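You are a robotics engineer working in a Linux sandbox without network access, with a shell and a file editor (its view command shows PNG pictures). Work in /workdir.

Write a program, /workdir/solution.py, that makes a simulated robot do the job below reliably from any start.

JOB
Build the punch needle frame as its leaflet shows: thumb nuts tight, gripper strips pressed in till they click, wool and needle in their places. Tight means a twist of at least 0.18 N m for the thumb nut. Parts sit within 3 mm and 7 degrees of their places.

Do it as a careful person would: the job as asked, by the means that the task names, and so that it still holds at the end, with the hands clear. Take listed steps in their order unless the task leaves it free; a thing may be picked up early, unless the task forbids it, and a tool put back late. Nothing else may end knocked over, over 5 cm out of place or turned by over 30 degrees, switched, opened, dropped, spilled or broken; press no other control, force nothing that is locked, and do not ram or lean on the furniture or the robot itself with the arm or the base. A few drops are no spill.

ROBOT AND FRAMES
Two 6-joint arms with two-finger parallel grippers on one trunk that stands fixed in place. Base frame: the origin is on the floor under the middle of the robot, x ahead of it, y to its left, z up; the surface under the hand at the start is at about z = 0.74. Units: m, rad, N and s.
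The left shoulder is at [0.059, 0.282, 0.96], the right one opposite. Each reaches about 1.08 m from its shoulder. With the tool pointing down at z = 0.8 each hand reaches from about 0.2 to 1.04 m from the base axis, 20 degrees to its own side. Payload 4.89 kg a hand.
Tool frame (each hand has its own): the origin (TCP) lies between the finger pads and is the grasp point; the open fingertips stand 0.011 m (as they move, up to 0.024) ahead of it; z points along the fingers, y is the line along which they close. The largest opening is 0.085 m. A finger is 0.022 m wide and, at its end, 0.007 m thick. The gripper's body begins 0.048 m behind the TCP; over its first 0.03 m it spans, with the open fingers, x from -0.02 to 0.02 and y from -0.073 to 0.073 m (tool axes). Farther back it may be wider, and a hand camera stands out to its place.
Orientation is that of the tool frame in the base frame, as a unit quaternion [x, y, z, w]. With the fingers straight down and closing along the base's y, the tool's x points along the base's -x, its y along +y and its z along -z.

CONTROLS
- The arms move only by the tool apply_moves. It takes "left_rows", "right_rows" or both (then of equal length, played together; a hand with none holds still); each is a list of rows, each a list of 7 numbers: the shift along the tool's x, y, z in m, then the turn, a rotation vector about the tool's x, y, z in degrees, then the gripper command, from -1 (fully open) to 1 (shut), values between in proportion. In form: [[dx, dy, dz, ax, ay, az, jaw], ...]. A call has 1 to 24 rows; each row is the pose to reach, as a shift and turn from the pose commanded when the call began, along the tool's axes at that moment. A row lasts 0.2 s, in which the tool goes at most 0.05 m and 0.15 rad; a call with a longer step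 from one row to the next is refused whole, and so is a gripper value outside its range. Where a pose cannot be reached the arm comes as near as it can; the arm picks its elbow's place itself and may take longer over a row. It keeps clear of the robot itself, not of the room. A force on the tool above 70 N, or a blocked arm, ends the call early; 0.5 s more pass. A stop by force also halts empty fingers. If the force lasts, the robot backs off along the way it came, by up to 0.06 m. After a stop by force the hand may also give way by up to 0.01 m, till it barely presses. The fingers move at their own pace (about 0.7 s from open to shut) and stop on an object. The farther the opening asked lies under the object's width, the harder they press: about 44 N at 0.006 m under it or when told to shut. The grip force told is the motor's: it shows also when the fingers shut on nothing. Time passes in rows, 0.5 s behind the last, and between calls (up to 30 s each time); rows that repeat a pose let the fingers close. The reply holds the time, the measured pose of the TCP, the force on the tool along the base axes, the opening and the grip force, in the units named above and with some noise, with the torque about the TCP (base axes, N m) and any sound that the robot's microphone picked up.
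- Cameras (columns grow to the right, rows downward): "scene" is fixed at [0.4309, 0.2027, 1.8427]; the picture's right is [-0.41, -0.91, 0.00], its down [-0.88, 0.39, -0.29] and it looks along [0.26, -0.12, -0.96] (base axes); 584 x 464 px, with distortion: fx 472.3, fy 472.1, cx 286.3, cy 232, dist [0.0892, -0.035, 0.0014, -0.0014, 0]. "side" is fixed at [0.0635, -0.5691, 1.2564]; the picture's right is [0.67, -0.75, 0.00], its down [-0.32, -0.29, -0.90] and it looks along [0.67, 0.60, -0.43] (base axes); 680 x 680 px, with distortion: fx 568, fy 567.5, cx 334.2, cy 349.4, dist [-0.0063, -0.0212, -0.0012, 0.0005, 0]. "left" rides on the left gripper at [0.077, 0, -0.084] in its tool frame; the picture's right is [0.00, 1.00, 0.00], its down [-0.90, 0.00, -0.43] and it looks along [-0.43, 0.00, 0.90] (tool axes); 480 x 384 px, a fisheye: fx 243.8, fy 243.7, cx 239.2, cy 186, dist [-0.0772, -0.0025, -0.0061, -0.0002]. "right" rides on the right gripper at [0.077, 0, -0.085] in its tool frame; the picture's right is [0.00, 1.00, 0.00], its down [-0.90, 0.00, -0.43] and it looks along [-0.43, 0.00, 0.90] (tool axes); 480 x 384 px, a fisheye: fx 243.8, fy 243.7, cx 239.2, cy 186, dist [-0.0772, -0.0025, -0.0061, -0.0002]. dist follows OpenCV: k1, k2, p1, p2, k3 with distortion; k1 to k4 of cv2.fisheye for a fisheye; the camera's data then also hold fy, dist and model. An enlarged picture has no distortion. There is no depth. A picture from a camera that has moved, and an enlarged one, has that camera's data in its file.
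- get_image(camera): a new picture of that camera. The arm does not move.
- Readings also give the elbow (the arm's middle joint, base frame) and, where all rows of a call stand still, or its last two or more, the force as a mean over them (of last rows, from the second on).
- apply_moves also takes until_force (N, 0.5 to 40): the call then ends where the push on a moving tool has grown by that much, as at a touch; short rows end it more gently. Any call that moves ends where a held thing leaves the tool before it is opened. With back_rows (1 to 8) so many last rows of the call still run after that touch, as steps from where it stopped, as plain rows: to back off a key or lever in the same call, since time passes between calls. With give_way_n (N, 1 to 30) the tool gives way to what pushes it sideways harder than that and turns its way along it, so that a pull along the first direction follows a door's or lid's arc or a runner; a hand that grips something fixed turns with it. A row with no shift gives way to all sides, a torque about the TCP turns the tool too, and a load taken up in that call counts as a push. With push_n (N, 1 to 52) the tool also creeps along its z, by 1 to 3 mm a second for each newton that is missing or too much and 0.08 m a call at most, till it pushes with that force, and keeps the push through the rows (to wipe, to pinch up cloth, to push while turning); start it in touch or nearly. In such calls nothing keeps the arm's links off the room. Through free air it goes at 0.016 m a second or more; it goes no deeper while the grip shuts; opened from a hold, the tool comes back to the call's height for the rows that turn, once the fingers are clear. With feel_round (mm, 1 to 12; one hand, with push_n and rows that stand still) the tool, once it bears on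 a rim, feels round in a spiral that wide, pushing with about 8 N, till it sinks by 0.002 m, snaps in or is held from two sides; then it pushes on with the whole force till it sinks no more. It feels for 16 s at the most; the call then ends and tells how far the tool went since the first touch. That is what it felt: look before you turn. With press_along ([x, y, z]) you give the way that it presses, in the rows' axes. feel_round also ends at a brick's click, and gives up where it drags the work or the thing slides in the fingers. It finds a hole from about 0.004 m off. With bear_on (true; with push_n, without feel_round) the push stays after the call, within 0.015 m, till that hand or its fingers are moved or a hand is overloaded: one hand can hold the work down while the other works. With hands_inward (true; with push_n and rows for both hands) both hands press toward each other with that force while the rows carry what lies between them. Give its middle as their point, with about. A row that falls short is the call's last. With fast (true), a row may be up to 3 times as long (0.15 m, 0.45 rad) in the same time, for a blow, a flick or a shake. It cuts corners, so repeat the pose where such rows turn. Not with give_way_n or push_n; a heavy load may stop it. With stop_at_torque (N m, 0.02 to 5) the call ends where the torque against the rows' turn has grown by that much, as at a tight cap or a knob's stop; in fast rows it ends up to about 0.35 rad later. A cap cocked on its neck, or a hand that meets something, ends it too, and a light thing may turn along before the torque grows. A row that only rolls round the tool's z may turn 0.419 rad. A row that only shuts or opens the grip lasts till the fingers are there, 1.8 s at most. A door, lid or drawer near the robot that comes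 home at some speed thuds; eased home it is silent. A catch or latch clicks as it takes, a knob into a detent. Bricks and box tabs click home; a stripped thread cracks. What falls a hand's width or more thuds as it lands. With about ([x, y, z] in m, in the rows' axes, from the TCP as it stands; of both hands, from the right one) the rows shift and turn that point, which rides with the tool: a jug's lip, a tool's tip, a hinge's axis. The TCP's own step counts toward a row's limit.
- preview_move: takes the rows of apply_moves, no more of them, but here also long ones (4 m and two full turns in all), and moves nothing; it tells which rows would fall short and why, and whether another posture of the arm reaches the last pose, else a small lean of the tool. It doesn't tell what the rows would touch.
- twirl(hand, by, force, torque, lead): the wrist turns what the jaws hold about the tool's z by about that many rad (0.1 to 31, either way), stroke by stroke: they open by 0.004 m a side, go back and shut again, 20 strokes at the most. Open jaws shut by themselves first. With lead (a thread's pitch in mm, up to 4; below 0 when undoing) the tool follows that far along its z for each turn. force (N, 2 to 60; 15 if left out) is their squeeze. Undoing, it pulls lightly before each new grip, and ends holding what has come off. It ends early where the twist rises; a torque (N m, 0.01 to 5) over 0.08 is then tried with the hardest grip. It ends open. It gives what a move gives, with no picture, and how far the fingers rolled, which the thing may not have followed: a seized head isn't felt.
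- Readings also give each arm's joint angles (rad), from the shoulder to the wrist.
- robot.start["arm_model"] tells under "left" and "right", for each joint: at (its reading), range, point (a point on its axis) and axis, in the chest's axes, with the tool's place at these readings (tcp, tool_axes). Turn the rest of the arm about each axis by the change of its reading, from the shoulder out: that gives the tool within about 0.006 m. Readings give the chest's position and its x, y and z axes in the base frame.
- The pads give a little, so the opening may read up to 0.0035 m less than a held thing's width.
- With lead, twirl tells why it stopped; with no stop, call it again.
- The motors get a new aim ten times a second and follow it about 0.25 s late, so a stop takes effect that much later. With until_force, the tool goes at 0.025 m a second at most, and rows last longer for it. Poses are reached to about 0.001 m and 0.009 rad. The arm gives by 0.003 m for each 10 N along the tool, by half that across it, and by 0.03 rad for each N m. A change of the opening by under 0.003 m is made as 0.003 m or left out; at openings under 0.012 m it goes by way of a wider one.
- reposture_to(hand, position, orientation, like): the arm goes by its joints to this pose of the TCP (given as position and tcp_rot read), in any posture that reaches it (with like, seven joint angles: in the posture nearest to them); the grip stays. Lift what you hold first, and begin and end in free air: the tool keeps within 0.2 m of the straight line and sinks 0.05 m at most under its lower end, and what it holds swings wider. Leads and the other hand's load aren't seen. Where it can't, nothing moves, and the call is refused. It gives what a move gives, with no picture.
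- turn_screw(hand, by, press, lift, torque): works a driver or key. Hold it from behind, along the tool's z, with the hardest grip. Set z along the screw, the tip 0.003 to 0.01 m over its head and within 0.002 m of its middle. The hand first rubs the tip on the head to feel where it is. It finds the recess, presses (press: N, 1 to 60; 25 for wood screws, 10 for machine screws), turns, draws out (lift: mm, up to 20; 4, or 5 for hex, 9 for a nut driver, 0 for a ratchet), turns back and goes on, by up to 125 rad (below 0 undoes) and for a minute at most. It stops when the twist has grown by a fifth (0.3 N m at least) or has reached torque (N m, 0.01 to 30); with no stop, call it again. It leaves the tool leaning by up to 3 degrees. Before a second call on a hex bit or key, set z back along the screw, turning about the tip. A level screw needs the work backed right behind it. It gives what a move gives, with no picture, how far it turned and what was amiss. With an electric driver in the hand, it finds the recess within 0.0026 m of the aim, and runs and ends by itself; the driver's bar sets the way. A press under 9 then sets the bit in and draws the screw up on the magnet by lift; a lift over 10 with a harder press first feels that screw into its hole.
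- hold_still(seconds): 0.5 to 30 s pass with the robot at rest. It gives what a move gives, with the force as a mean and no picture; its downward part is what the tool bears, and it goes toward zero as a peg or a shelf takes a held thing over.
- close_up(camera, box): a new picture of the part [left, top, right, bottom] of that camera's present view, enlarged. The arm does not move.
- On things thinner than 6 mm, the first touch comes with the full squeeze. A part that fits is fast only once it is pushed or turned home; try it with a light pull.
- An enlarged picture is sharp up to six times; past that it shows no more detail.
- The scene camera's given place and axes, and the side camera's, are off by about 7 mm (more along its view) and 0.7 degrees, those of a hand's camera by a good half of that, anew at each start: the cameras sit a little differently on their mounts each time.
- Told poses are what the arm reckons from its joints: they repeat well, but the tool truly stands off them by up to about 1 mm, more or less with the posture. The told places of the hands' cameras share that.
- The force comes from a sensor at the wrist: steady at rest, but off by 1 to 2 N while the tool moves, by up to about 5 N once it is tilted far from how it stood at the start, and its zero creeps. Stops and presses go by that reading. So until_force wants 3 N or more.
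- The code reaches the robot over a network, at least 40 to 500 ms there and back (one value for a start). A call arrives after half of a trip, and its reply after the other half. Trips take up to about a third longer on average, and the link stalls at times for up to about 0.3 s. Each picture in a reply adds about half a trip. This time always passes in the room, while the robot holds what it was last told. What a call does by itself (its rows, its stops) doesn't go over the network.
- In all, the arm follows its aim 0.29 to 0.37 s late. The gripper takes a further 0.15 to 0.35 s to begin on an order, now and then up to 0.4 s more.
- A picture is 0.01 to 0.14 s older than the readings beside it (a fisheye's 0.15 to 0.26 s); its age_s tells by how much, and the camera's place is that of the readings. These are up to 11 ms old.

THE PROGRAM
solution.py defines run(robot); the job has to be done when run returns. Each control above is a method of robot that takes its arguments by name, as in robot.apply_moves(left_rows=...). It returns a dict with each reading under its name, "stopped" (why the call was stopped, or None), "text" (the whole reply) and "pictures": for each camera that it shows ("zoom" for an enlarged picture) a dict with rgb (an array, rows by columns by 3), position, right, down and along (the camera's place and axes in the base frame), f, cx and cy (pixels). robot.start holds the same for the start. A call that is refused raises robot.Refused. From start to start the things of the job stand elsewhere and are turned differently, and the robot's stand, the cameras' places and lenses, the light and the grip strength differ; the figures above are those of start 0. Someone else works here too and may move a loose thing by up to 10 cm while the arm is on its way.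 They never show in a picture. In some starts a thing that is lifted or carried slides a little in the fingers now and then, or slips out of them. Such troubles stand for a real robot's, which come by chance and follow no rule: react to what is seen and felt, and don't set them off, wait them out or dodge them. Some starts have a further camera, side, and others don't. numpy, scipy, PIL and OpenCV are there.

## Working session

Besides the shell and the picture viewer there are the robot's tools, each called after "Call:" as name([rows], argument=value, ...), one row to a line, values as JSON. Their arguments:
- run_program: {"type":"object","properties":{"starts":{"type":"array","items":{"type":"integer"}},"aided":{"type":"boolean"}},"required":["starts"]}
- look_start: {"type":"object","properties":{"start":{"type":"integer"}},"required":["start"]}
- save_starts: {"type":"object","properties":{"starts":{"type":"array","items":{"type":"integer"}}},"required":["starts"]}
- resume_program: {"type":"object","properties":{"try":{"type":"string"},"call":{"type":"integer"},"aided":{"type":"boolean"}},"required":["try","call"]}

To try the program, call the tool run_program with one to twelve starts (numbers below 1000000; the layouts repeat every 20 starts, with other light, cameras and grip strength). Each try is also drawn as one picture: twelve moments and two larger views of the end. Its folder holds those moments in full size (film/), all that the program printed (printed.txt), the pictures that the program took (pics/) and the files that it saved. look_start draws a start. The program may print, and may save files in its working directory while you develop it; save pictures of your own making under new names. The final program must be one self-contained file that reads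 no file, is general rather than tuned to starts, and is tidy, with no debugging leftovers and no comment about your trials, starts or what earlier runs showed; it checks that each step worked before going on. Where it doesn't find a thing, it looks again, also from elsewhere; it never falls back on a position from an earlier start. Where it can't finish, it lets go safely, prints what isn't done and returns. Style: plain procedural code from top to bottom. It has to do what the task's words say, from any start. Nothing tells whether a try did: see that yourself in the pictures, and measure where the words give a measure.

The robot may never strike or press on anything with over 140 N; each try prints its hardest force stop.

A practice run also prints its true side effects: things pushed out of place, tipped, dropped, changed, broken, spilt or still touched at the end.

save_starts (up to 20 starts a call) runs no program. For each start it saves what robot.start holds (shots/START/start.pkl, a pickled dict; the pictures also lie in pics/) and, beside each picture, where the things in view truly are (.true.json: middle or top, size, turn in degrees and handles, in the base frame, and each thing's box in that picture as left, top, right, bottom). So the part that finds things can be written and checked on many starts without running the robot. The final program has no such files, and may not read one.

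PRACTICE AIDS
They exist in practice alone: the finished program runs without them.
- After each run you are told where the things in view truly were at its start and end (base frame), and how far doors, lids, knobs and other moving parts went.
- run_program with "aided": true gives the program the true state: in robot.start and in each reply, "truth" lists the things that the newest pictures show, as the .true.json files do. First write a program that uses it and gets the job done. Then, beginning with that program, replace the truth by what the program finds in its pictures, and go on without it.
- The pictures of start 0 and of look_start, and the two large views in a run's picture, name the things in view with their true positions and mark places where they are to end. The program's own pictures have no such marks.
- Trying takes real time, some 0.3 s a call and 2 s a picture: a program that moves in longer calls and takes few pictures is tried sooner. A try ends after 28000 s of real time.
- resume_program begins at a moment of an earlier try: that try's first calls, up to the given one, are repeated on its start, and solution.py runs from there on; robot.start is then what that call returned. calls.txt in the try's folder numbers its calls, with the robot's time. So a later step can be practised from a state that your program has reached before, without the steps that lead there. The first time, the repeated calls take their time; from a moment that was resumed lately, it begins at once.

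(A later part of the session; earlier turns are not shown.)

View /workdir/pics/scenes0.png

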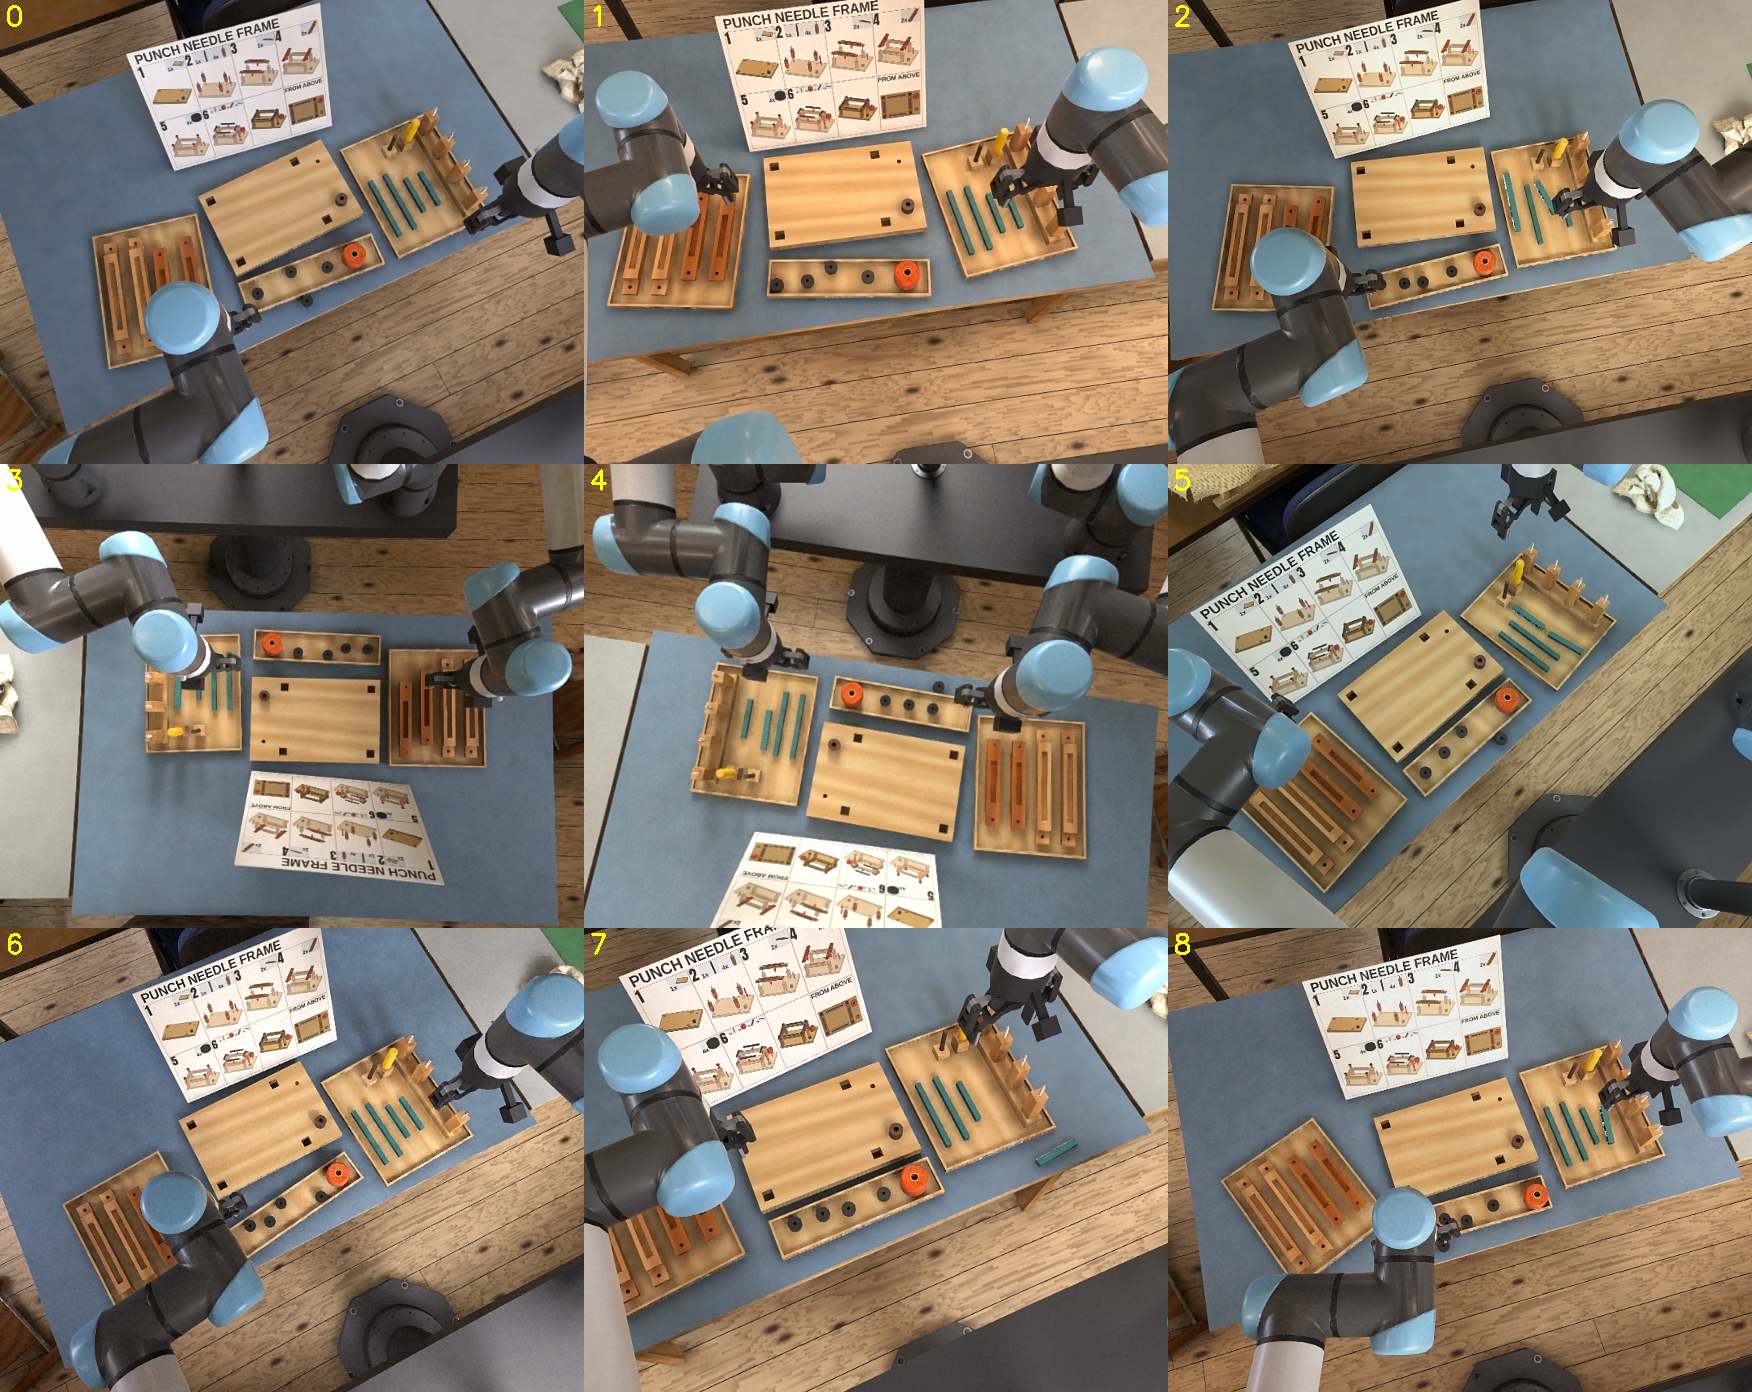

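View /workdir/pics/scenes9.png

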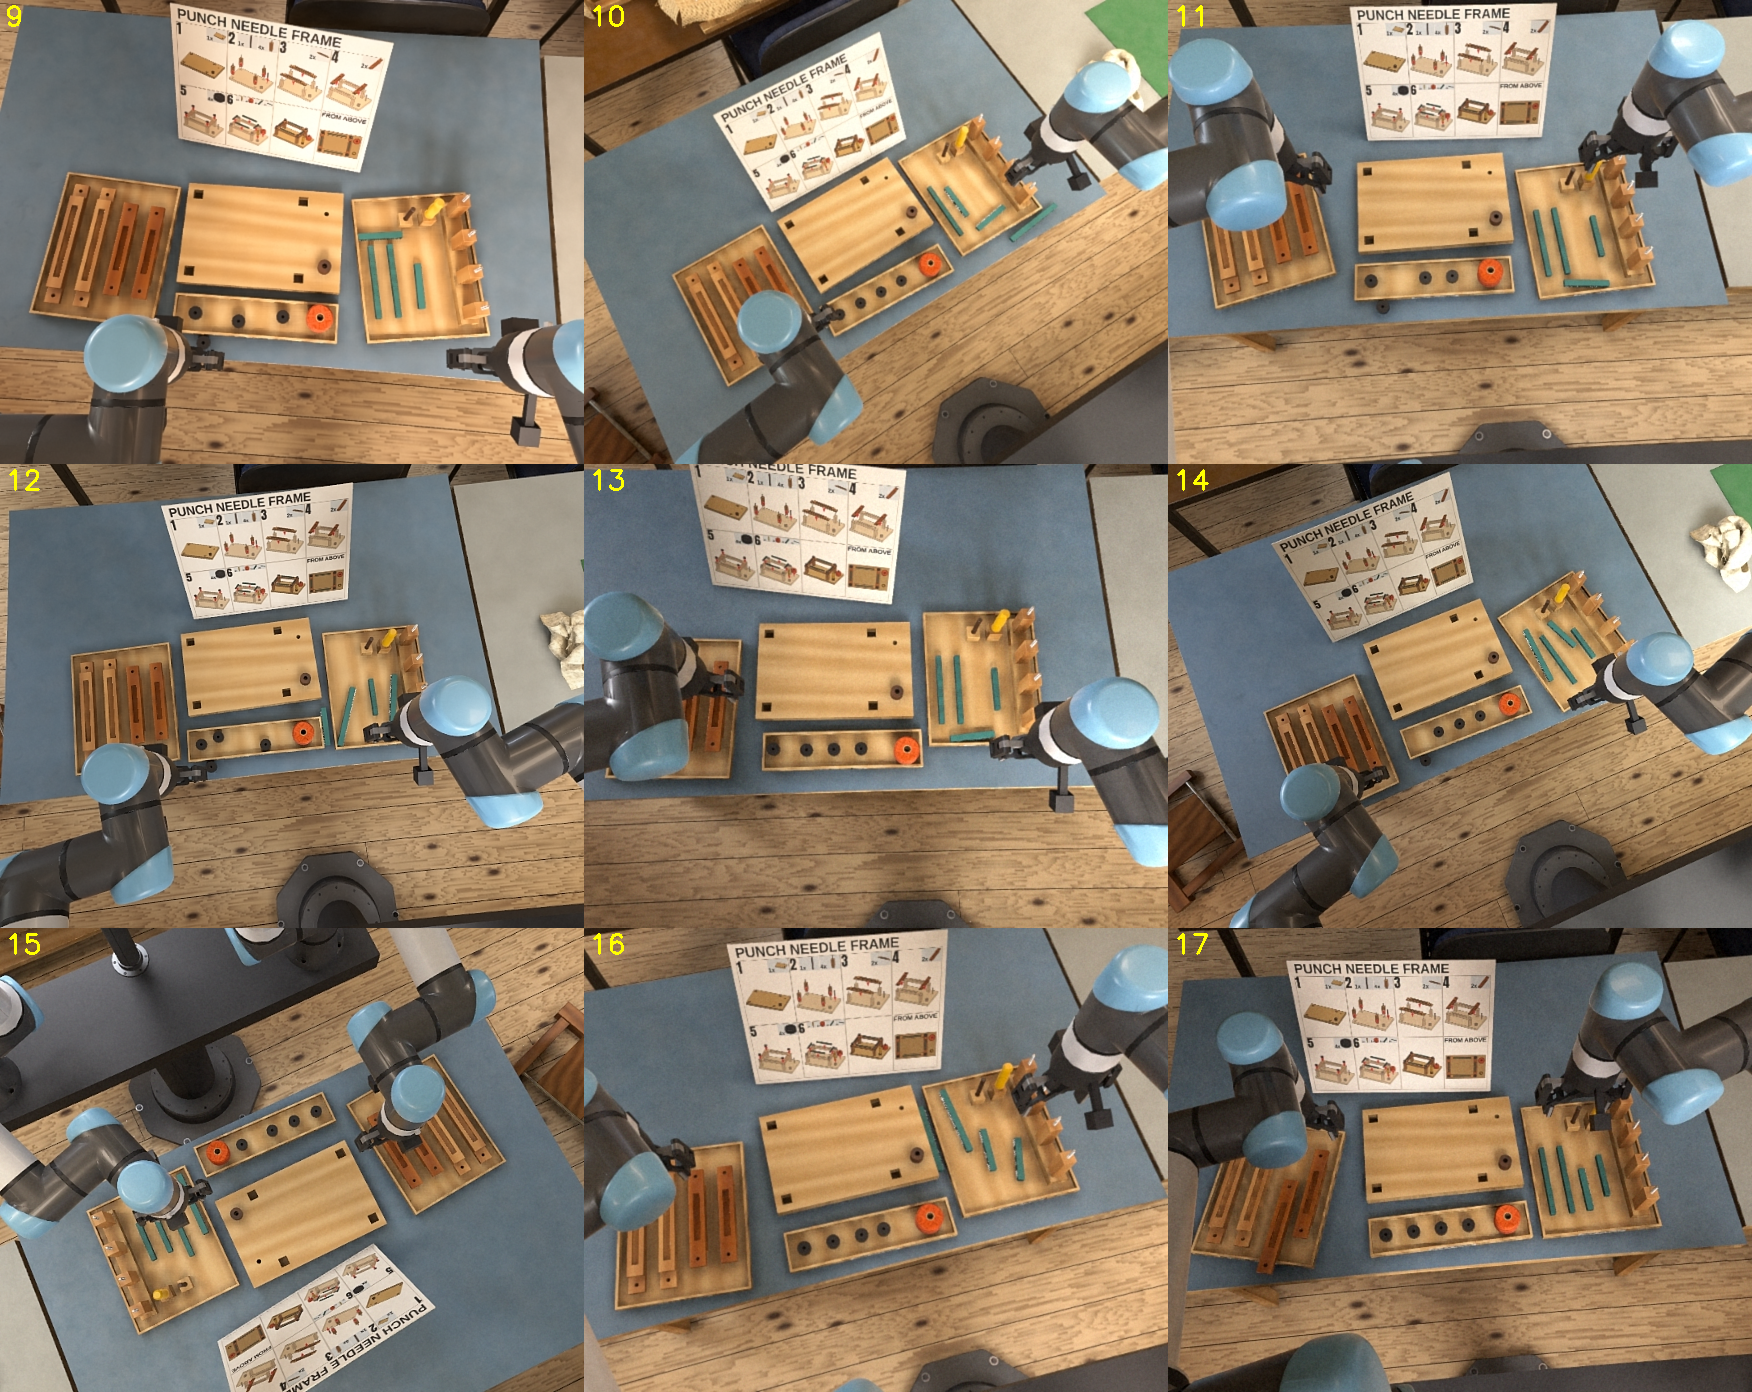

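```bash
cd /workdir; cat > dumptruth.py <<'E'
import json,glob,sys
for i in range(20):
    seen={}
    for f in sorted(glob.glob(f'shots/{i}/pics/*.true.json')):
        for t in json.load(open(f))['things']:
            seen[(t['name'],tuple(t['centre']))]=t
    print('start',i)
    for k in sorted(seen):
        t=seen[k]
        ex={a:b for a,b in t.items() if a not in('name','centre','size','yaw','tilt','foot_top_z','box')}
        if t['name'] in('frame leg',) and t['tilt']==0 and len(sys.argv)<2: 
            print('   leg',t['centre'],t['yaw'],end=';');continue
        print('  ',t['name'],t['centre'],t['yaw'],t['tilt'] or '',t['foot_top_z'],ex or '')
E
python3 dumptruth.py | head -120; cat shots/*/pics/*.true.json | grep -o '"name": "[^"]*"' | sort | uniq -c
```

```text
start 0
   frame base [0.799, 0.06, 0.763] -88.0  [0.74, 0.786] 
   leg [0.61, -0.349, 0.813] -90.0;   leg [0.682, -0.349, 0.813] -90.0;   leg [0.754, -0.348, 0.813] -90.0;   leg [0.826, -0.348, 0.813] -90.0;   long rail [0.743, 0.434, 0.756] -11.0  [0.746, 0.766] 
   long rail [0.754, 0.491, 0.756] -11.0  [0.746, 0.766] 
   rug needle [0.818, -0.293, 0.809] -90.0  [0.75, 0.868] 
   rug wool cake [0.609, -0.042, 0.767] -59.0  [0.746, 0.788] 
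   short rail [0.721, 0.321, 0.756] -11.0  [0.746, 0.766] 
   short rail [0.721, 0.389, 0.756] 166.0  [0.746, 0.766] 
   thumb nut [0.561, 0.1, 0.748] 41.0  [0.74, 0.756] 
   thumb nut [0.612, 0.024, 0.754] -94.0  [0.746, 0.762] 
   thumb nut [0.623, 0.197, 0.754] -94.0  [0.746, 0.762] 
   thumb nut [0.638, 0.106, 0.754] 159.0  [0.746, 0.762] 
   wool spindle [0.818, -0.248, 0.791] -90.0  [0.749, 0.834] 
start 1
   frame base [0.757, 0.162, 0.763] -91.0  [0.74, 0.786] 
   leg [0.595, -0.271, 0.813] -83.0;   leg [0.667, -0.262, 0.813] -83.0;   leg [0.738, -0.253, 0.813] -83.0;   leg [0.81, -0.245, 0.813] -83.0;   long rail [0.711, 0.544, 0.756] -10.0  [0.746, 0.766] 
   long rail [0.721, 0.601, 0.756] -10.0  [0.746, 0.766] 
   rug needle [0.795, -0.191, 0.809] -83.0  [0.75, 0.868] 
   rug wool cake [0.543, 0.056, 0.767] -98.0  [0.746, 0.788] 
   short rail [0.691, 0.43, 0.756] -10.0  [0.746, 0.766] 
   short rail [0.701, 0.487, 0.756] -10.0  [0.746, 0.766] 
   thumb nut [0.555, 0.136, 0.754] -98.0  [0.746, 0.762] 
   thumb nut [0.564, 0.262, 0.754] -10.0  [0.746, 0.762] 
   thumb nut [0.565, 0.325, 0.754] 10.0  [0.746, 0.762] 
   thumb nut [0.587, 0.21, 0.754] 118.0  [0.746, 0.762] 
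   wool spindle [0.79, -0.146, 0.791] -83.0  [0.749, 0.834] 
start 2
   frame base [0.749, 0.208, 0.763] -93.0  [0.74, 0.786] 
   leg [0.574, -0.195, 0.813] -90.0;   leg [0.646, -0.195, 0.813] -90.0;   leg [0.718, -0.195, 0.813] -90.0;   leg [0.79, -0.195, 0.813] -90.0;   long rail [0.696, 0.605, 0.756] -12.0  [0.746, 0.766] 
   long rail [0.708, 0.662, 0.756] -12.0  [0.746, 0.766] 
   rug needle [0.782, -0.14, 0.809] -90.0  [0.75, 0.868] 
   rug wool cake [0.551, 0.092, 0.767] -87.0  [0.746, 0.788] 
   short rail [0.684, 0.548, 0.756] -12.0  [0.746, 0.766] 
   short rail [0.697, 0.484, 0.756] -15.0  [0.746, 0.766] 
   thumb nut [0.534, 0.245, 0.754] -166.0  [0.746, 0.762] 
   thumb nut [0.539, 0.288, 0.754] -87.0  [0.746, 0.762] 
   thumb nut [0.546, 0.172, 0.754] -87.0  [0.746, 0.762] 
   thumb nut [0.548, 0.345, 0.754] 141.0  [0.746, 0.762] 
   wool spindle [0.782, -0.095, 0.791] -90.0  [0.749, 0.834] 
start 3
   frame base [0.664, 0.203, 0.763] -90.0  [0.74, 0.786] 
   leg [0.495, -0.211, 0.813] -87.0;   leg [0.567, -0.208, 0.813] -87.0;   leg [0.638, -0.205, 0.813] -87.0;   leg [0.71, -0.202, 0.813] -87.0;   long rail [0.623, 0.611, 0.756] 1.0  [0.746, 0.766] 
   long rail [0.624, 0.553, 0.756] 1.0  [0.746, 0.766] 
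   rug needle [0.7, -0.147, 0.809] -87.0  [0.75, 0.868] 
   rug wool cake [0.466, 0.085, 0.767] -92.0  [0.746, 0.788] 
   short rail [0.625, 0.495, 0.756] 1.0  [0.746, 0.766] 
   short rail [0.657, 0.441, 0.756] 0.0  [0.746, 0.766] 
   thumb nut [0.471, 0.282, 0.754] -92.0  [0.746, 0.762] 
   thumb nut [0.472, 0.34, 0.754] -92.0  [0.746, 0.762] 
   thumb nut [0.484, 0.155, 0.754] 98.0  [0.746, 0.762] 
   thumb nut [0.489, 0.234, 0.754] -135.0  [0.746, 0.762] 
   wool spindle [0.698, -0.102, 0.791] -87.0  [0.749, 0.834] 
start 4
   frame base [0.698, 0.014, 0.763] -91.0  [0.74, 0.786] 
   leg [0.528, -0.396, 0.813] -90.0;   leg [0.6, -0.396, 0.813] -90.0;   leg [0.672, -0.395, 0.813] -90.0;   leg [0.744, -0.395, 0.813] -90.0;   long rail [0.648, 0.433, 0.756] 5.0  [0.746, 0.766] 
   long rail [0.653, 0.375, 0.756] 5.0  [0.746, 0.766] 
   rug needle [0.735, -0.34, 0.809] -90.0  [0.75, 0.868] 
   rug wool cake [0.511, -0.098, 0.767] -91.0  [0.746, 0.788] 
   short rail [0.658, 0.318, 0.756] 5.0  [0.746, 0.766] 
   short rail [0.663, 0.26, 0.756] 5.0  [0.746, 0.766] 
   thumb nut [0.457, 0.107, 0.748] 43.0  [0.74, 0.756] 
   thumb nut [0.512, -0.017, 0.754] -91.0  [0.746, 0.762] 
   thumb nut [0.513, 0.041, 0.754] -91.0  [0.746, 0.762] 
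   thumb nut [0.515, 0.099, 0.754] -91.0  [0.746, 0.762] 
   wool spindle [0.735, -0.295, 0.791] -90.0  [0.749, 0.834] 
start 5
   frame base [0.631, 0.108, 0.763] -90.0  [0.74, 0.786] 
   leg [0.47, -0.325, 0.813] -83.0;   leg [0.541, -0.316, 0.813] -83.0;   leg [0.613, -0.307, 0.813] -83.0;   leg [0.684, -0.299, 0.813] -83.0;   long rail [0.572, 0.541, 0.756] 7.0  [0.746, 0.766] 
   long rail [0.579, 0.483, 0.756] 7.0  [0.746, 0.766] 
   rug needle [0.669, -0.245, 0.809] -83.0  [0.75, 0.868] 
   rug wool cake [0.46, -0.01, 0.767] -90.0  [0.746, 0.788] 
   short rail [0.585, 0.426, 0.756] 7.0  [0.746, 0.766] 
   short rail [0.592, 0.368, 0.756] 7.0  [0.746, 0.766] 
   thumb nut [0.402, 0.06, 0.748] -170.0  [0.74, 0.756] 
   thumb nut [0.46, 0.245, 0.754] -90.0  [0.746, 0.762] 
   thumb nut [0.466, 0.182, 0.754] -162.0  [0.746, 0.762] 
   thumb nut [0.476, 0.119, 0.754] -135.0  [0.746, 0.762] 
   wool spindle [0.664, -0.2, 0.791] -83.0  [0.749, 0.834] 
start 6
   frame base [0.769, 0.161, 0.763] -89.0  [0.74, 0.786] 
   leg [0.559, -0.255, 0.813] -86.0;   leg [0.631, -0.25, 0.813] -86.0;   leg [0.703, -0.246, 0.813] -86.0;   leg [0.775, -0.241, 0.813] -86.0;   long rail [0.66, 0.607, 0.756] 5.0  [0.746, 0.766] 
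   long rail [0.664, 0.549, 0.756] 5.0  [0.746, 0.766] 
   rug needle [0.763, -0.187, 0.809] -86.0  [0.75, 0.868] 
   rug wool cake [0.577, 0.047, 0.767] -82.0  [0.746, 0.788] 
   short rail [0.669, 0.492, 0.756] 5.0  [0.746, 0.766] 
   short rail [0.674, 0.434, 0.756] 5.0  [0.746, 0.766] 
   thumb nut [0.549, 0.107, 0.754] 33.0  [0.746, 0.762] 
   thumb nut [0.551, 0.243, 0.754] -82.0  [0.746, 0.762] 
   thumb nut [0.564, 0.289, 0.754] 91.0  [0.746, 0.762] 
   thumb nut [0.578, 0.2, 0.754] 47.0  [0.746, 0.762] 
   wool spindle [0.761, -0.142, 0.791] -86.0  [0.749, 0.834] 
start 7
   frame base [0.629, 0.114, 0.763] -91.0  [0.74, 0.786] 
   leg [0.501, -0.291, 0.813] -91.0;   leg [0.573, -0.292, 0.813] -91.0;   leg [0.645, -0.293, 0.813] -91.0;   leg [0.717, -0.294, 0.813] -91.0;   long rail [0.592, 0.565, 0.756] 5.0  [0.746, 0.766] 
   long rail [0.597, 0.507, 0.756] 5.0  [0.746, 0.766] 
   rug needle [0.71, -0.238, 0.809] -91.0  [0.75, 0.868] 
   rug wool cake [0.46, -0.01, 0.767] -90.0  [0.746, 0.788] 
   short rail [0.602, 0.449, 0.756] 5.0  [0.746, 0.766] 
   short rail [0.608, 0.392, 0.756] 5.0  [0.746, 0.766] 
   thumb nut [0.46, 0.129, 0.754] -90.0  [0.746, 0.762] 
   thumb nut [0.461, 0.054, 0.754] -145.0  [0.746, 0.762] 
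   thumb nut [0.47, 0.179, 0.754] 17.0  [0.746, 0.762] 
   thumb nut [0.473, 0.235, 0.754] 166.0  [0.746, 0.762] 
   wool spindle [0.71, -0.193, 0.791] -91.0  [0.749, 0.834] 
start 8
   frame base [0.79, 0.011, 0.763] -87.0  [0.74, 0.786] 
   leg [0.661, -0.412, 0.813] -87.0;   leg [0.733, -0.408, 0.813] -87.0;   leg [0.805, -0.405, 0.813] -87.0;   leg [0.876, -0.402, 0.813] -87.0;   long rail [0.711, 0.461, 0.756] 23.0  [0.746, 0.766] 
   long rail [0.734, 0.408, 0.756] 23.0  [0.746, 0.766] 
   rug needle [0.866, -0.347, 0.809] -87.0  [0.75, 0.868] 
   rug wool cake [0.602, -0.127, 0.767] -175.0  [0.746, 0.788] 
   short rail [0.756, 0.354, 0.756] 23.0  [0.746, 0.766] 
   short rail [0.779, 0.301, 0.756] 23.0  [0.746, 0.766] 
   thumb nut [0.554, 0.106, 0.748] -20.0  [0.74, 0.756] 
   thumb nut [0.593, 0.04, 0.754] 75.0  [0.746, 0.762] 
   thumb nut [0.61, -0.029, 0.754] -90.0  [0.746, 0.762] 
   thumb nut [0.61, 0.087, 0.754] -90.0  [0.746, 0.762] 
   wool spindle [0.864, -0.302, 0.791] -87.0  [0.749, 0.834] 
start 9
   frame base [0.782, 0.21, 0.763] -90.0  [0.74, 0.786] 
   leg [0.651, -0.223, 0.813] -82.0;   leg [0.722, -0.213, 0.813] -82.0;   leg [0.793, -0.203, 0.813] -82.0;   leg [0.865, -0.193, 0.813] -82.0;   long rail [0.74, 0.562, 0.756] -4.0  [0.746, 0.766] 
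     80 "name": "frame base"
    320 "name": "frame leg"
    160 "name": "long rail"
     80 "name": "rug needle"
     80 "name": "rug wool cake"
    160 "name": "short rail"
    320 "name": "thumb nut"
     80 "name": "wool spindle"Traceback (most recent call last):
  File "/workdir/dumptruth.py", line 13, in <module>
    print('  ',t['name'],t['centre'],t['yaw'],t['tilt'] or '',t['foot_top_z'],ex or '')
    ~~~~~^^^^^^^^^^^^^^^^^^^^^^^^^^^^^^^^^^^^^^^^^^^^^^^^^^^^^^^^^^^^^^^^^^^^^^^^^^^^^^
BrokenPipeError: [Errno 32] Broken pipe
```

```bash
cd /workdir; cat > solution.py <<'E'
import numpy as np
def run(robot):
    r=robot.close_up(camera="scene", box=[170,0,400,180])
    print(r['text']); print({k:v for k,v in r['pictures']['zoom'].items() if k!='rgb'}, r['pictures']['zoom']['rgb'].shape)
    for b in ([170,20,290,110],[280,30,400,120],[170,90,290,180],[270,90,390,180]):
        r=robot.close_up(camera="scene", box=b)
        print({k:v for k,v in r['pictures']['zoom'].items() if k!='rgb'}, r['pictures']['zoom']['rgb'].shape)
    r=robot.close_up(camera="scene", box=[340,180,500,350])
    r=robot.close_up(camera="scene", box=[170,170,350,350])
    r=robot.close_up(camera="scene", box=[20,165,190,330])
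    r=robot.apply_moves(left_rows=[[0,0,-0.01,0,0,0,-1]])
    print(r['text']); print(r.keys(), r['pictures'].keys())
    print(r.get('truth'))
    print([a for a in dir(robot) if not a.startswith('_')])
E
```

```text
(no output)
```

Call:
run_program(starts=[9], aided=true)

```text
start 9: the program ran to its end; ended at 3 s after 9 calls; force stops 0; side effects: none; picture: runs/002_start9/film.png
truly, at the start (base frame, m): frame base middle [0.782, 0.21, 0.763], turned -90.0 degrees; frame leg middle [0.651, -0.223, 0.813], turned -82.0 degrees; frame leg middle [0.722, -0.213, 0.813], turned -82.0 degrees; frame leg middle [0.793, -0.203, 0.813], turned -82.0 degrees; frame leg middle [0.865, -0.193, 0.813], turned -82.0 degrees; long rail middle [0.743, 0.62, 0.756], turned -4.0 degrees; long rail middle [0.74, 0.562, 0.756], turned -4.0 degrees; short rail middle [0.736, 0.504, 0.756], turned -4.0 degrees; short rail middle [0.732, 0.447, 0.756], turned -4.0 degrees; wool spindle middle [0.843, -0.095, 0.791], turned -82.0 degrees; rug wool cake middle [0.616, 0.079, 0.767], turned -36.0 degrees; rug needle middle [0.849, -0.14, 0.809], turned -82.0 degrees; thumb nut middle [0.611, 0.334, 0.754], turned -3.0 degrees; thumb nut middle [0.6, 0.244, 0.754], turned -149.0 degrees; thumb nut middle [0.553, 0.312, 0.748], turned 71.0 degrees; thumb nut middle [0.615, 0.154, 0.754], turned 24.0 degrees
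truly, at the end (base frame, m): frame base middle [0.782, 0.21, 0.763], turned -90.0 degrees; frame leg middle [0.651, -0.223, 0.813], turned -82.0 degrees; frame leg middle [0.722, -0.213, 0.813], turned -82.0 degrees; frame leg middle [0.793, -0.203, 0.813], turned -82.0 degrees; frame leg middle [0.865, -0.193, 0.813], turned -82.0 degrees; long rail middle [0.743, 0.62, 0.756], turned -4.0 degrees; long rail middle [0.74, 0.562, 0.756], turned -4.0 degrees; short rail middle [0.736, 0.504, 0.756], turned -4.0 degrees; short rail middle [0.732, 0.447, 0.756], turned -4.0 degrees; wool spindle middle [0.843, -0.095, 0.791], turned -82.0 degrees; rug wool cake middle [0.616, 0.079, 0.767], turned -36.0 degrees; rug needle middle [0.849, -0.14, 0.809], turned -82.0 degrees; thumb nut middle [0.611, 0.334, 0.754], turned -3.0 degrees; thumb nut middle [0.6, 0.244, 0.754], turned -149.0 degrees; thumb nut middle [0.553, 0.312, 0.748], turned 71.0 degrees; thumb nut middle [0.615, 0.154, 0.754], turned 24.0 degrees
act_force', 'right_wrist_torque', 'right_opening', 'right_grip_force', 'right_joint angles', 'right_elbow', "left joints allow a turn about the tool's z of", 'chest position', 'chest axes', 'truth', 'pictures']) dict_keys([])
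[{'name': 'frame base', 'centre': [0.782, 0.21, 0.763], 'size': [0.34, 0.22, 0.046], 'yaw': -90.0, 'tilt': 0, 'foot_top_z': [0.74, 0.786]}, {'name': 'frame leg', 'centre': [0.651, -0.223, 0.813], 'size': [0.026, 0.026, 0.126], 'yaw': -82.0, 'tilt': 0, 'foot_top_z': [0.75, 0.876]}, {'name': 'frame leg', 'centre': [0.722, -0.213, 0.813], 'size': [0.026, 0.026, 0.126], 'yaw': -82.0, 'tilt': 0, 'foot_top_z': [0.75, 0.876]}, {'name': 'frame leg', 'centre': [0.793, -0.203, 0.813], 'size': [0.026, 0.026, 0.126], 'yaw': -82.0, 'tilt': 0, 'foot_top_z': [0.75, 0.876]}, {'name': 'frame leg', 'centre': [0.865, -0.193, 0.813], 'size': [0.026, 0.026, 0.126], 'yaw': -82.0, 'tilt': 0, 'foot_top_z': [0.75, 0.876]}, {'name': 'long rail', 'centre': [0.743, 0.62, 0.756], 'size': [0.26, 0.03, 0.02], 'yaw': -4.0, 'tilt': 0, 'foot_top_z': [0.746, 0.766]}, {'name': 'long rail', 'centre': [0.74, 0.562, 0.756], 'size': [0.26, 0.03, 0.02], 'yaw': -4.0, 'tilt': 0, 'foot_top_z': [0.746, 0.766]}, {'name': 'short rail', 'centre': [0.736, 0.504, 0.756], 'size': [0.2, 0.03, 0.02], 'yaw': -4.0, 'tilt': 0, 'foot_top_z': [0.746, 0.766]}, {'name': 'short rail', 'centre': [0.732, 0.447, 0.756], 'size': [0.2, 0.03, 0.02], 'yaw': -4.0, 'tilt': 0, 'foot_top_z': [0.746, 0.766]}, {'name': 'wool spindle', 'centre': [0.843, -0.095, 0.791], 'size': [0.01, 0.01, 0.085], 'yaw': -82.0, 'tilt': 0, 'foot_top_z': [0.749, 0.834]}, {'name': 'rug wool cake', 'centre': [0.616, 0.079, 0.767], 'size': [0.054, 0.054, 0.042], 'yaw': -36.0, 'tilt': 0, 'foot_top_z': [0.746, 0.788]}, {'name': 'rug needle', 'centre': [0.849, -0.14, 0.809], 'size': [0.021, 0.021, 0.118], 'yaw': -82.0, 'tilt': 0, 'foot_top_z': [0.75, 0.868]}, {'name': 'thumb nut', 'centre': [0.611, 0.334, 0.754], 'size': [0.028, 0.028, 0.016], 'yaw': -3.0, 'tilt': 0, 'foot_top_z':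 [0.746, 0.762]}, {'name': 'thumb nut', 'centre': [0.6, 0.244, 0.754], 'size': [0.028, 0.028, 0.016], 'yaw': -149.0, 'tilt': 0, 'foot_top_z': [0.746, 0.762]}, {'name': 'thumb nut', 'centre': [0.553, 0.312, 0.748], 'size': [0.028, 0.028, 0.016], 'yaw': 71.0, 'tilt': 0, 'foot_top_z': [0.74, 0.756]}, {'name': 'thumb nut', 'centre': [0.615, 0.154, 0.754], 'size': [0.028, 0.028, 0.016], 'yaw': 24.0, 'tilt': 0, 'foot_top_z': [0.746, 0.762]}]
['Refused', 'start']
```

```bash
cd /workdir; ls -R runs/002_start9; cat runs/002_start9/printed.txt | cut -c1-700 | head -70; cat runs/002_start9/calls.txt
```

```text
runs/002_start9:
calls.txt
film
film.png
pics
printed.txt
solution.py

runs/002_start9/film:
00_0s.png
01_0s.png
02_0s.png
03_0s.png
04_0s.png
05_0s.png
06_3s.png
07_3s.png
08_3s.png
09_3s.png
10_3s.png
11_3s.png

runs/002_start9/pics:
000_left.json
000_left.png
000_right.json
000_right.png
000_scene.json
000_scene.png
000_side.json
000_side.png
001_zoom.json
001_zoom.png
002_zoom.json
002_zoom.png
003_zoom.json
003_zoom.png
004_zoom.json
004_zoom.png
005_zoom.json
005_zoom.png
006_zoom.json
006_zoom.png
007_zoom.json
007_zoom.png
008_zoom.json
008_zoom.png
2.55 times; it has an f, cx and cy of its own
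{'position': array([0.4971, 0.1477, 1.8568]), 'right': array([ 0.0679, -0.9977,  0.    ]), 'down': array([-0.9612, -0.0654, -0.2678]), 'along': array([ 0.2672,  0.0182, -0.9635]), 'f': 1320.7, 'cx': 294.9, 'cy': 588.9, 'age_s': 0.113} (462, 584, 3)
{'position': array([0.4971, 0.1477, 1.8568]), 'right': array([ 0.0679, -0.9977,  0.    ]), 'down': array([-0.9612, -0.0654, -0.2678]), 'along': array([ 0.2672,  0.0182, -0.9635]), 'f': 2540.5, 'cx': 565.4, 'cy': 1042.4, 'age_s': 0.095} (462, 584, 3)
{'position': array([0.4971, 0.1477, 1.8568]), 'right': array([ 0.0679, -0.9977,  0.    ]), 'down': array([-0.9612, -0.0654, -0.2678]), 'along': array([ 0.2672,  0.0182, -0.9635]), 'f': 2535.3, 'cx': 30.6, 'cy': 993.2, 'age_s': 0.078} (462, 584, 3)
{'position': array([0.4971, 0.1477, 1.8568]), 'right': array([ 0.0679, -0.9977,  0.    ]), 'down': array([-0.9612, -0.0654, -0.2678]), 'along': array([ 0.2672,  0.0182, -0.9635]), 'f': 2533.7, 'cx': 565.8, 'cy': 703.4, 'age_s': 0.061} (462, 584, 3)
{'position': array([0.4971, 0.1477, 1.8568]), 'right': array([ 0.0679, -0.9977,  0.    ]), 'down': array([-0.9612, -0.0654, -0.2678]), 'along': array([ 0.2672,  0.0182, -0.9635]), 'f': 2525.2, 'cx': 79.5, 'cy': 702.2, 'age_s': 0.11} (462, 584, 3)
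clock: 2.9
left_position: [0.5142, 0.3067, 1.021]
left_tcp_rot: [0.0, 1.0, 0.0, 0.0]
left_contact_force: [-0.2, -0.2, -0.5]
left_wrist_torque: [0.02, -0.04, 0.0]
left_opening: 0.0851
left_grip_force: 0.2
left_joint angles: [-0.045, -0.058, 0.0, 1.943, 1.885, 1.571, -0.045]
left_elbow: [0.0361, 0.4119, 1.384]
right_position: [0.5392, -0.1525, 1.0575]
right_tcp_rot: [0.0, 1.0, 0.001, 0.001]
right_contact_force: [-0.2, 0.0, -0.2]
right_wrist_torque: [0.0, -0.03, 0.0]
right_opening: 0.0851
right_grip_force: 0.0
right_joint angles: [0.262, 0.115, 0.0, 1.669, 1.785, 1.569, 0.262]
right_elbow: [0.1051, -0.401, 1.382]
left joints allow a turn about the tool's z of: [2.967, -2.967]
chest position: [-0.0001, 0.0001, 0.96]
chest axes: [[1.0, 0.0, 0.0], [0.0, 1.0, 0.0], [0.0, 0.0, 1.0]]
dict_keys(['stopped', 'text', 'clock', 'left_position', 'left_tcp_rot', 'left_contact_force', 'left_wrist_torque', 'left_opening', 'left_grip_force', 'left_joint angles', 'left_elbow', 'right_position', 'right_tcp_rot', 'right_contact_force', 'right_wrist_torque', 'right_opening', 'right_grip_force', 'right_joint angles', 'right_elbow', "left joints allow a turn about the tool's z of", 'chest position', 'chest axes', 'truth', 'pictures']) dict_keys([])
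[{'name': 'frame base', 'centre': [0.782, 0.21, 0.763], 'size': [0.34, 0.22, 0.046], 'yaw': -90.0, 'tilt': 0, 'foot_top_z': [0.74, 0.786]}, {'name': 'frame leg', 'centre': [0.651, -0.223, 0.813], 'size': [0.026, 0.026, 0.126], 'yaw': -82.0, 'tilt': 0, 'foot_top_z': [0.75, 0.876]}, {'name': 'frame leg', 'centre': [0.722, -0.213, 0.813], 'size': [0.026, 0.026, 0.126], 'yaw': -82.0, 'tilt': 0, 'foot_top_z': [0.75, 0.876]}, {'name': 'frame leg', 'centre': [0.793, -0.203, 0.813], 'size': [0.026, 0.026, 0.126], 'yaw': -82.0, 'tilt': 0, 'foot_top_z': [0.75, 0.876]}, {'name': 'frame leg', 'centre': [0.865, -0.193, 0.813], 'size': [0.026, 0.026, 0.126], 'yaw': -82.0, 'tilt': 0, 'foot_top_z': [0.75, 0
['Refused', 'start']
1 0.1 s close_up
2 0.4 s close_up
3 0.6 s close_up
4 0.9 s close_up
5 1.1 s close_up
6 1.4 s close_up
7 1.6 s close_up
8 1.9 s close_up
9 2.9 s apply_moves
```

View /workdir/runs/002_start9/film.png

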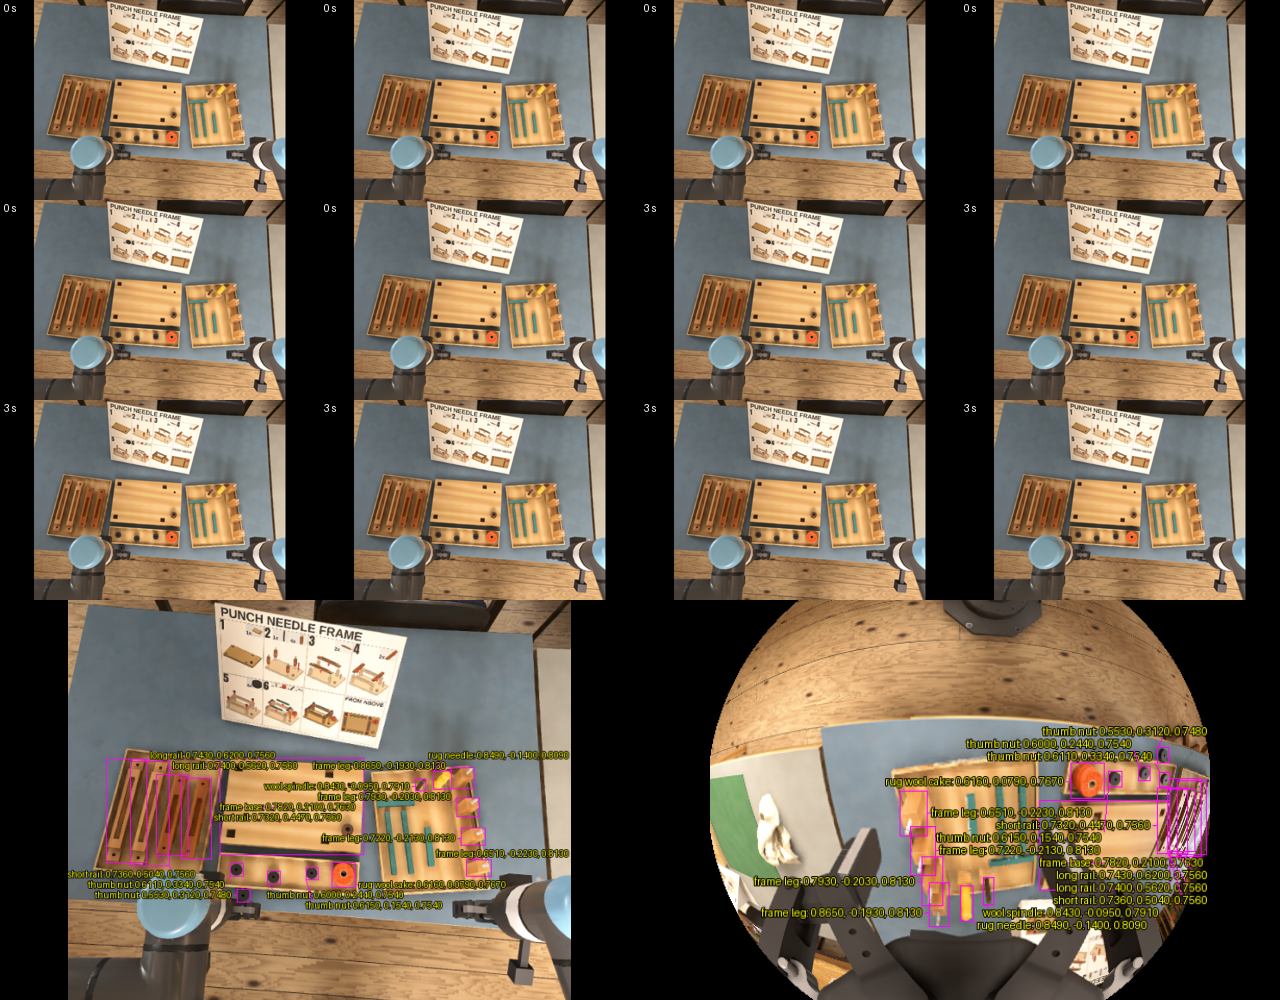

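```bash
cd /workdir; cat > mont.py <<'E'
import sys,cv2,numpy as np
out,cols=sys.argv[1],int(sys.argv[2]); scale=float(sys.argv[3])
ims=[cv2.imread(f) for f in sys.argv[4:]]
h=max(i.shape[0] for i in ims); w=max(i.shape[1] for i in ims)
P=[]
for f,i in zip(sys.argv[4:],ims):
    p=np.zeros((h,w,3),np.uint8); p[:i.shape[0],:i.shape[1]]=i
    p=cv2.resize(p,None,fx=scale,fy=scale,interpolation=cv2.INTER_CUBIC if scale>1 else cv2.INTER_AREA)
    cv2.putText(p,'/'.join(f.split('/')[-3::2])[-28:],(3,13),0,0.42,(0,255,255),1); P.append(p)
while len(P)%cols: P.append(np.zeros_like(P[0]))
cv2.imwrite(out,np.vstack([np.hstack(P[j:j+cols]) for j in range(0,len(P),cols)]))
E
python3 mont.py pics/a.png 2 1.5 runs/002_start9/pics/00[2-5]_zoom.png; python3 mont.py pics/b.png 2 1.5 runs/002_start9/pics/00[1678]_zoom.png
```

```text
(no output)
```

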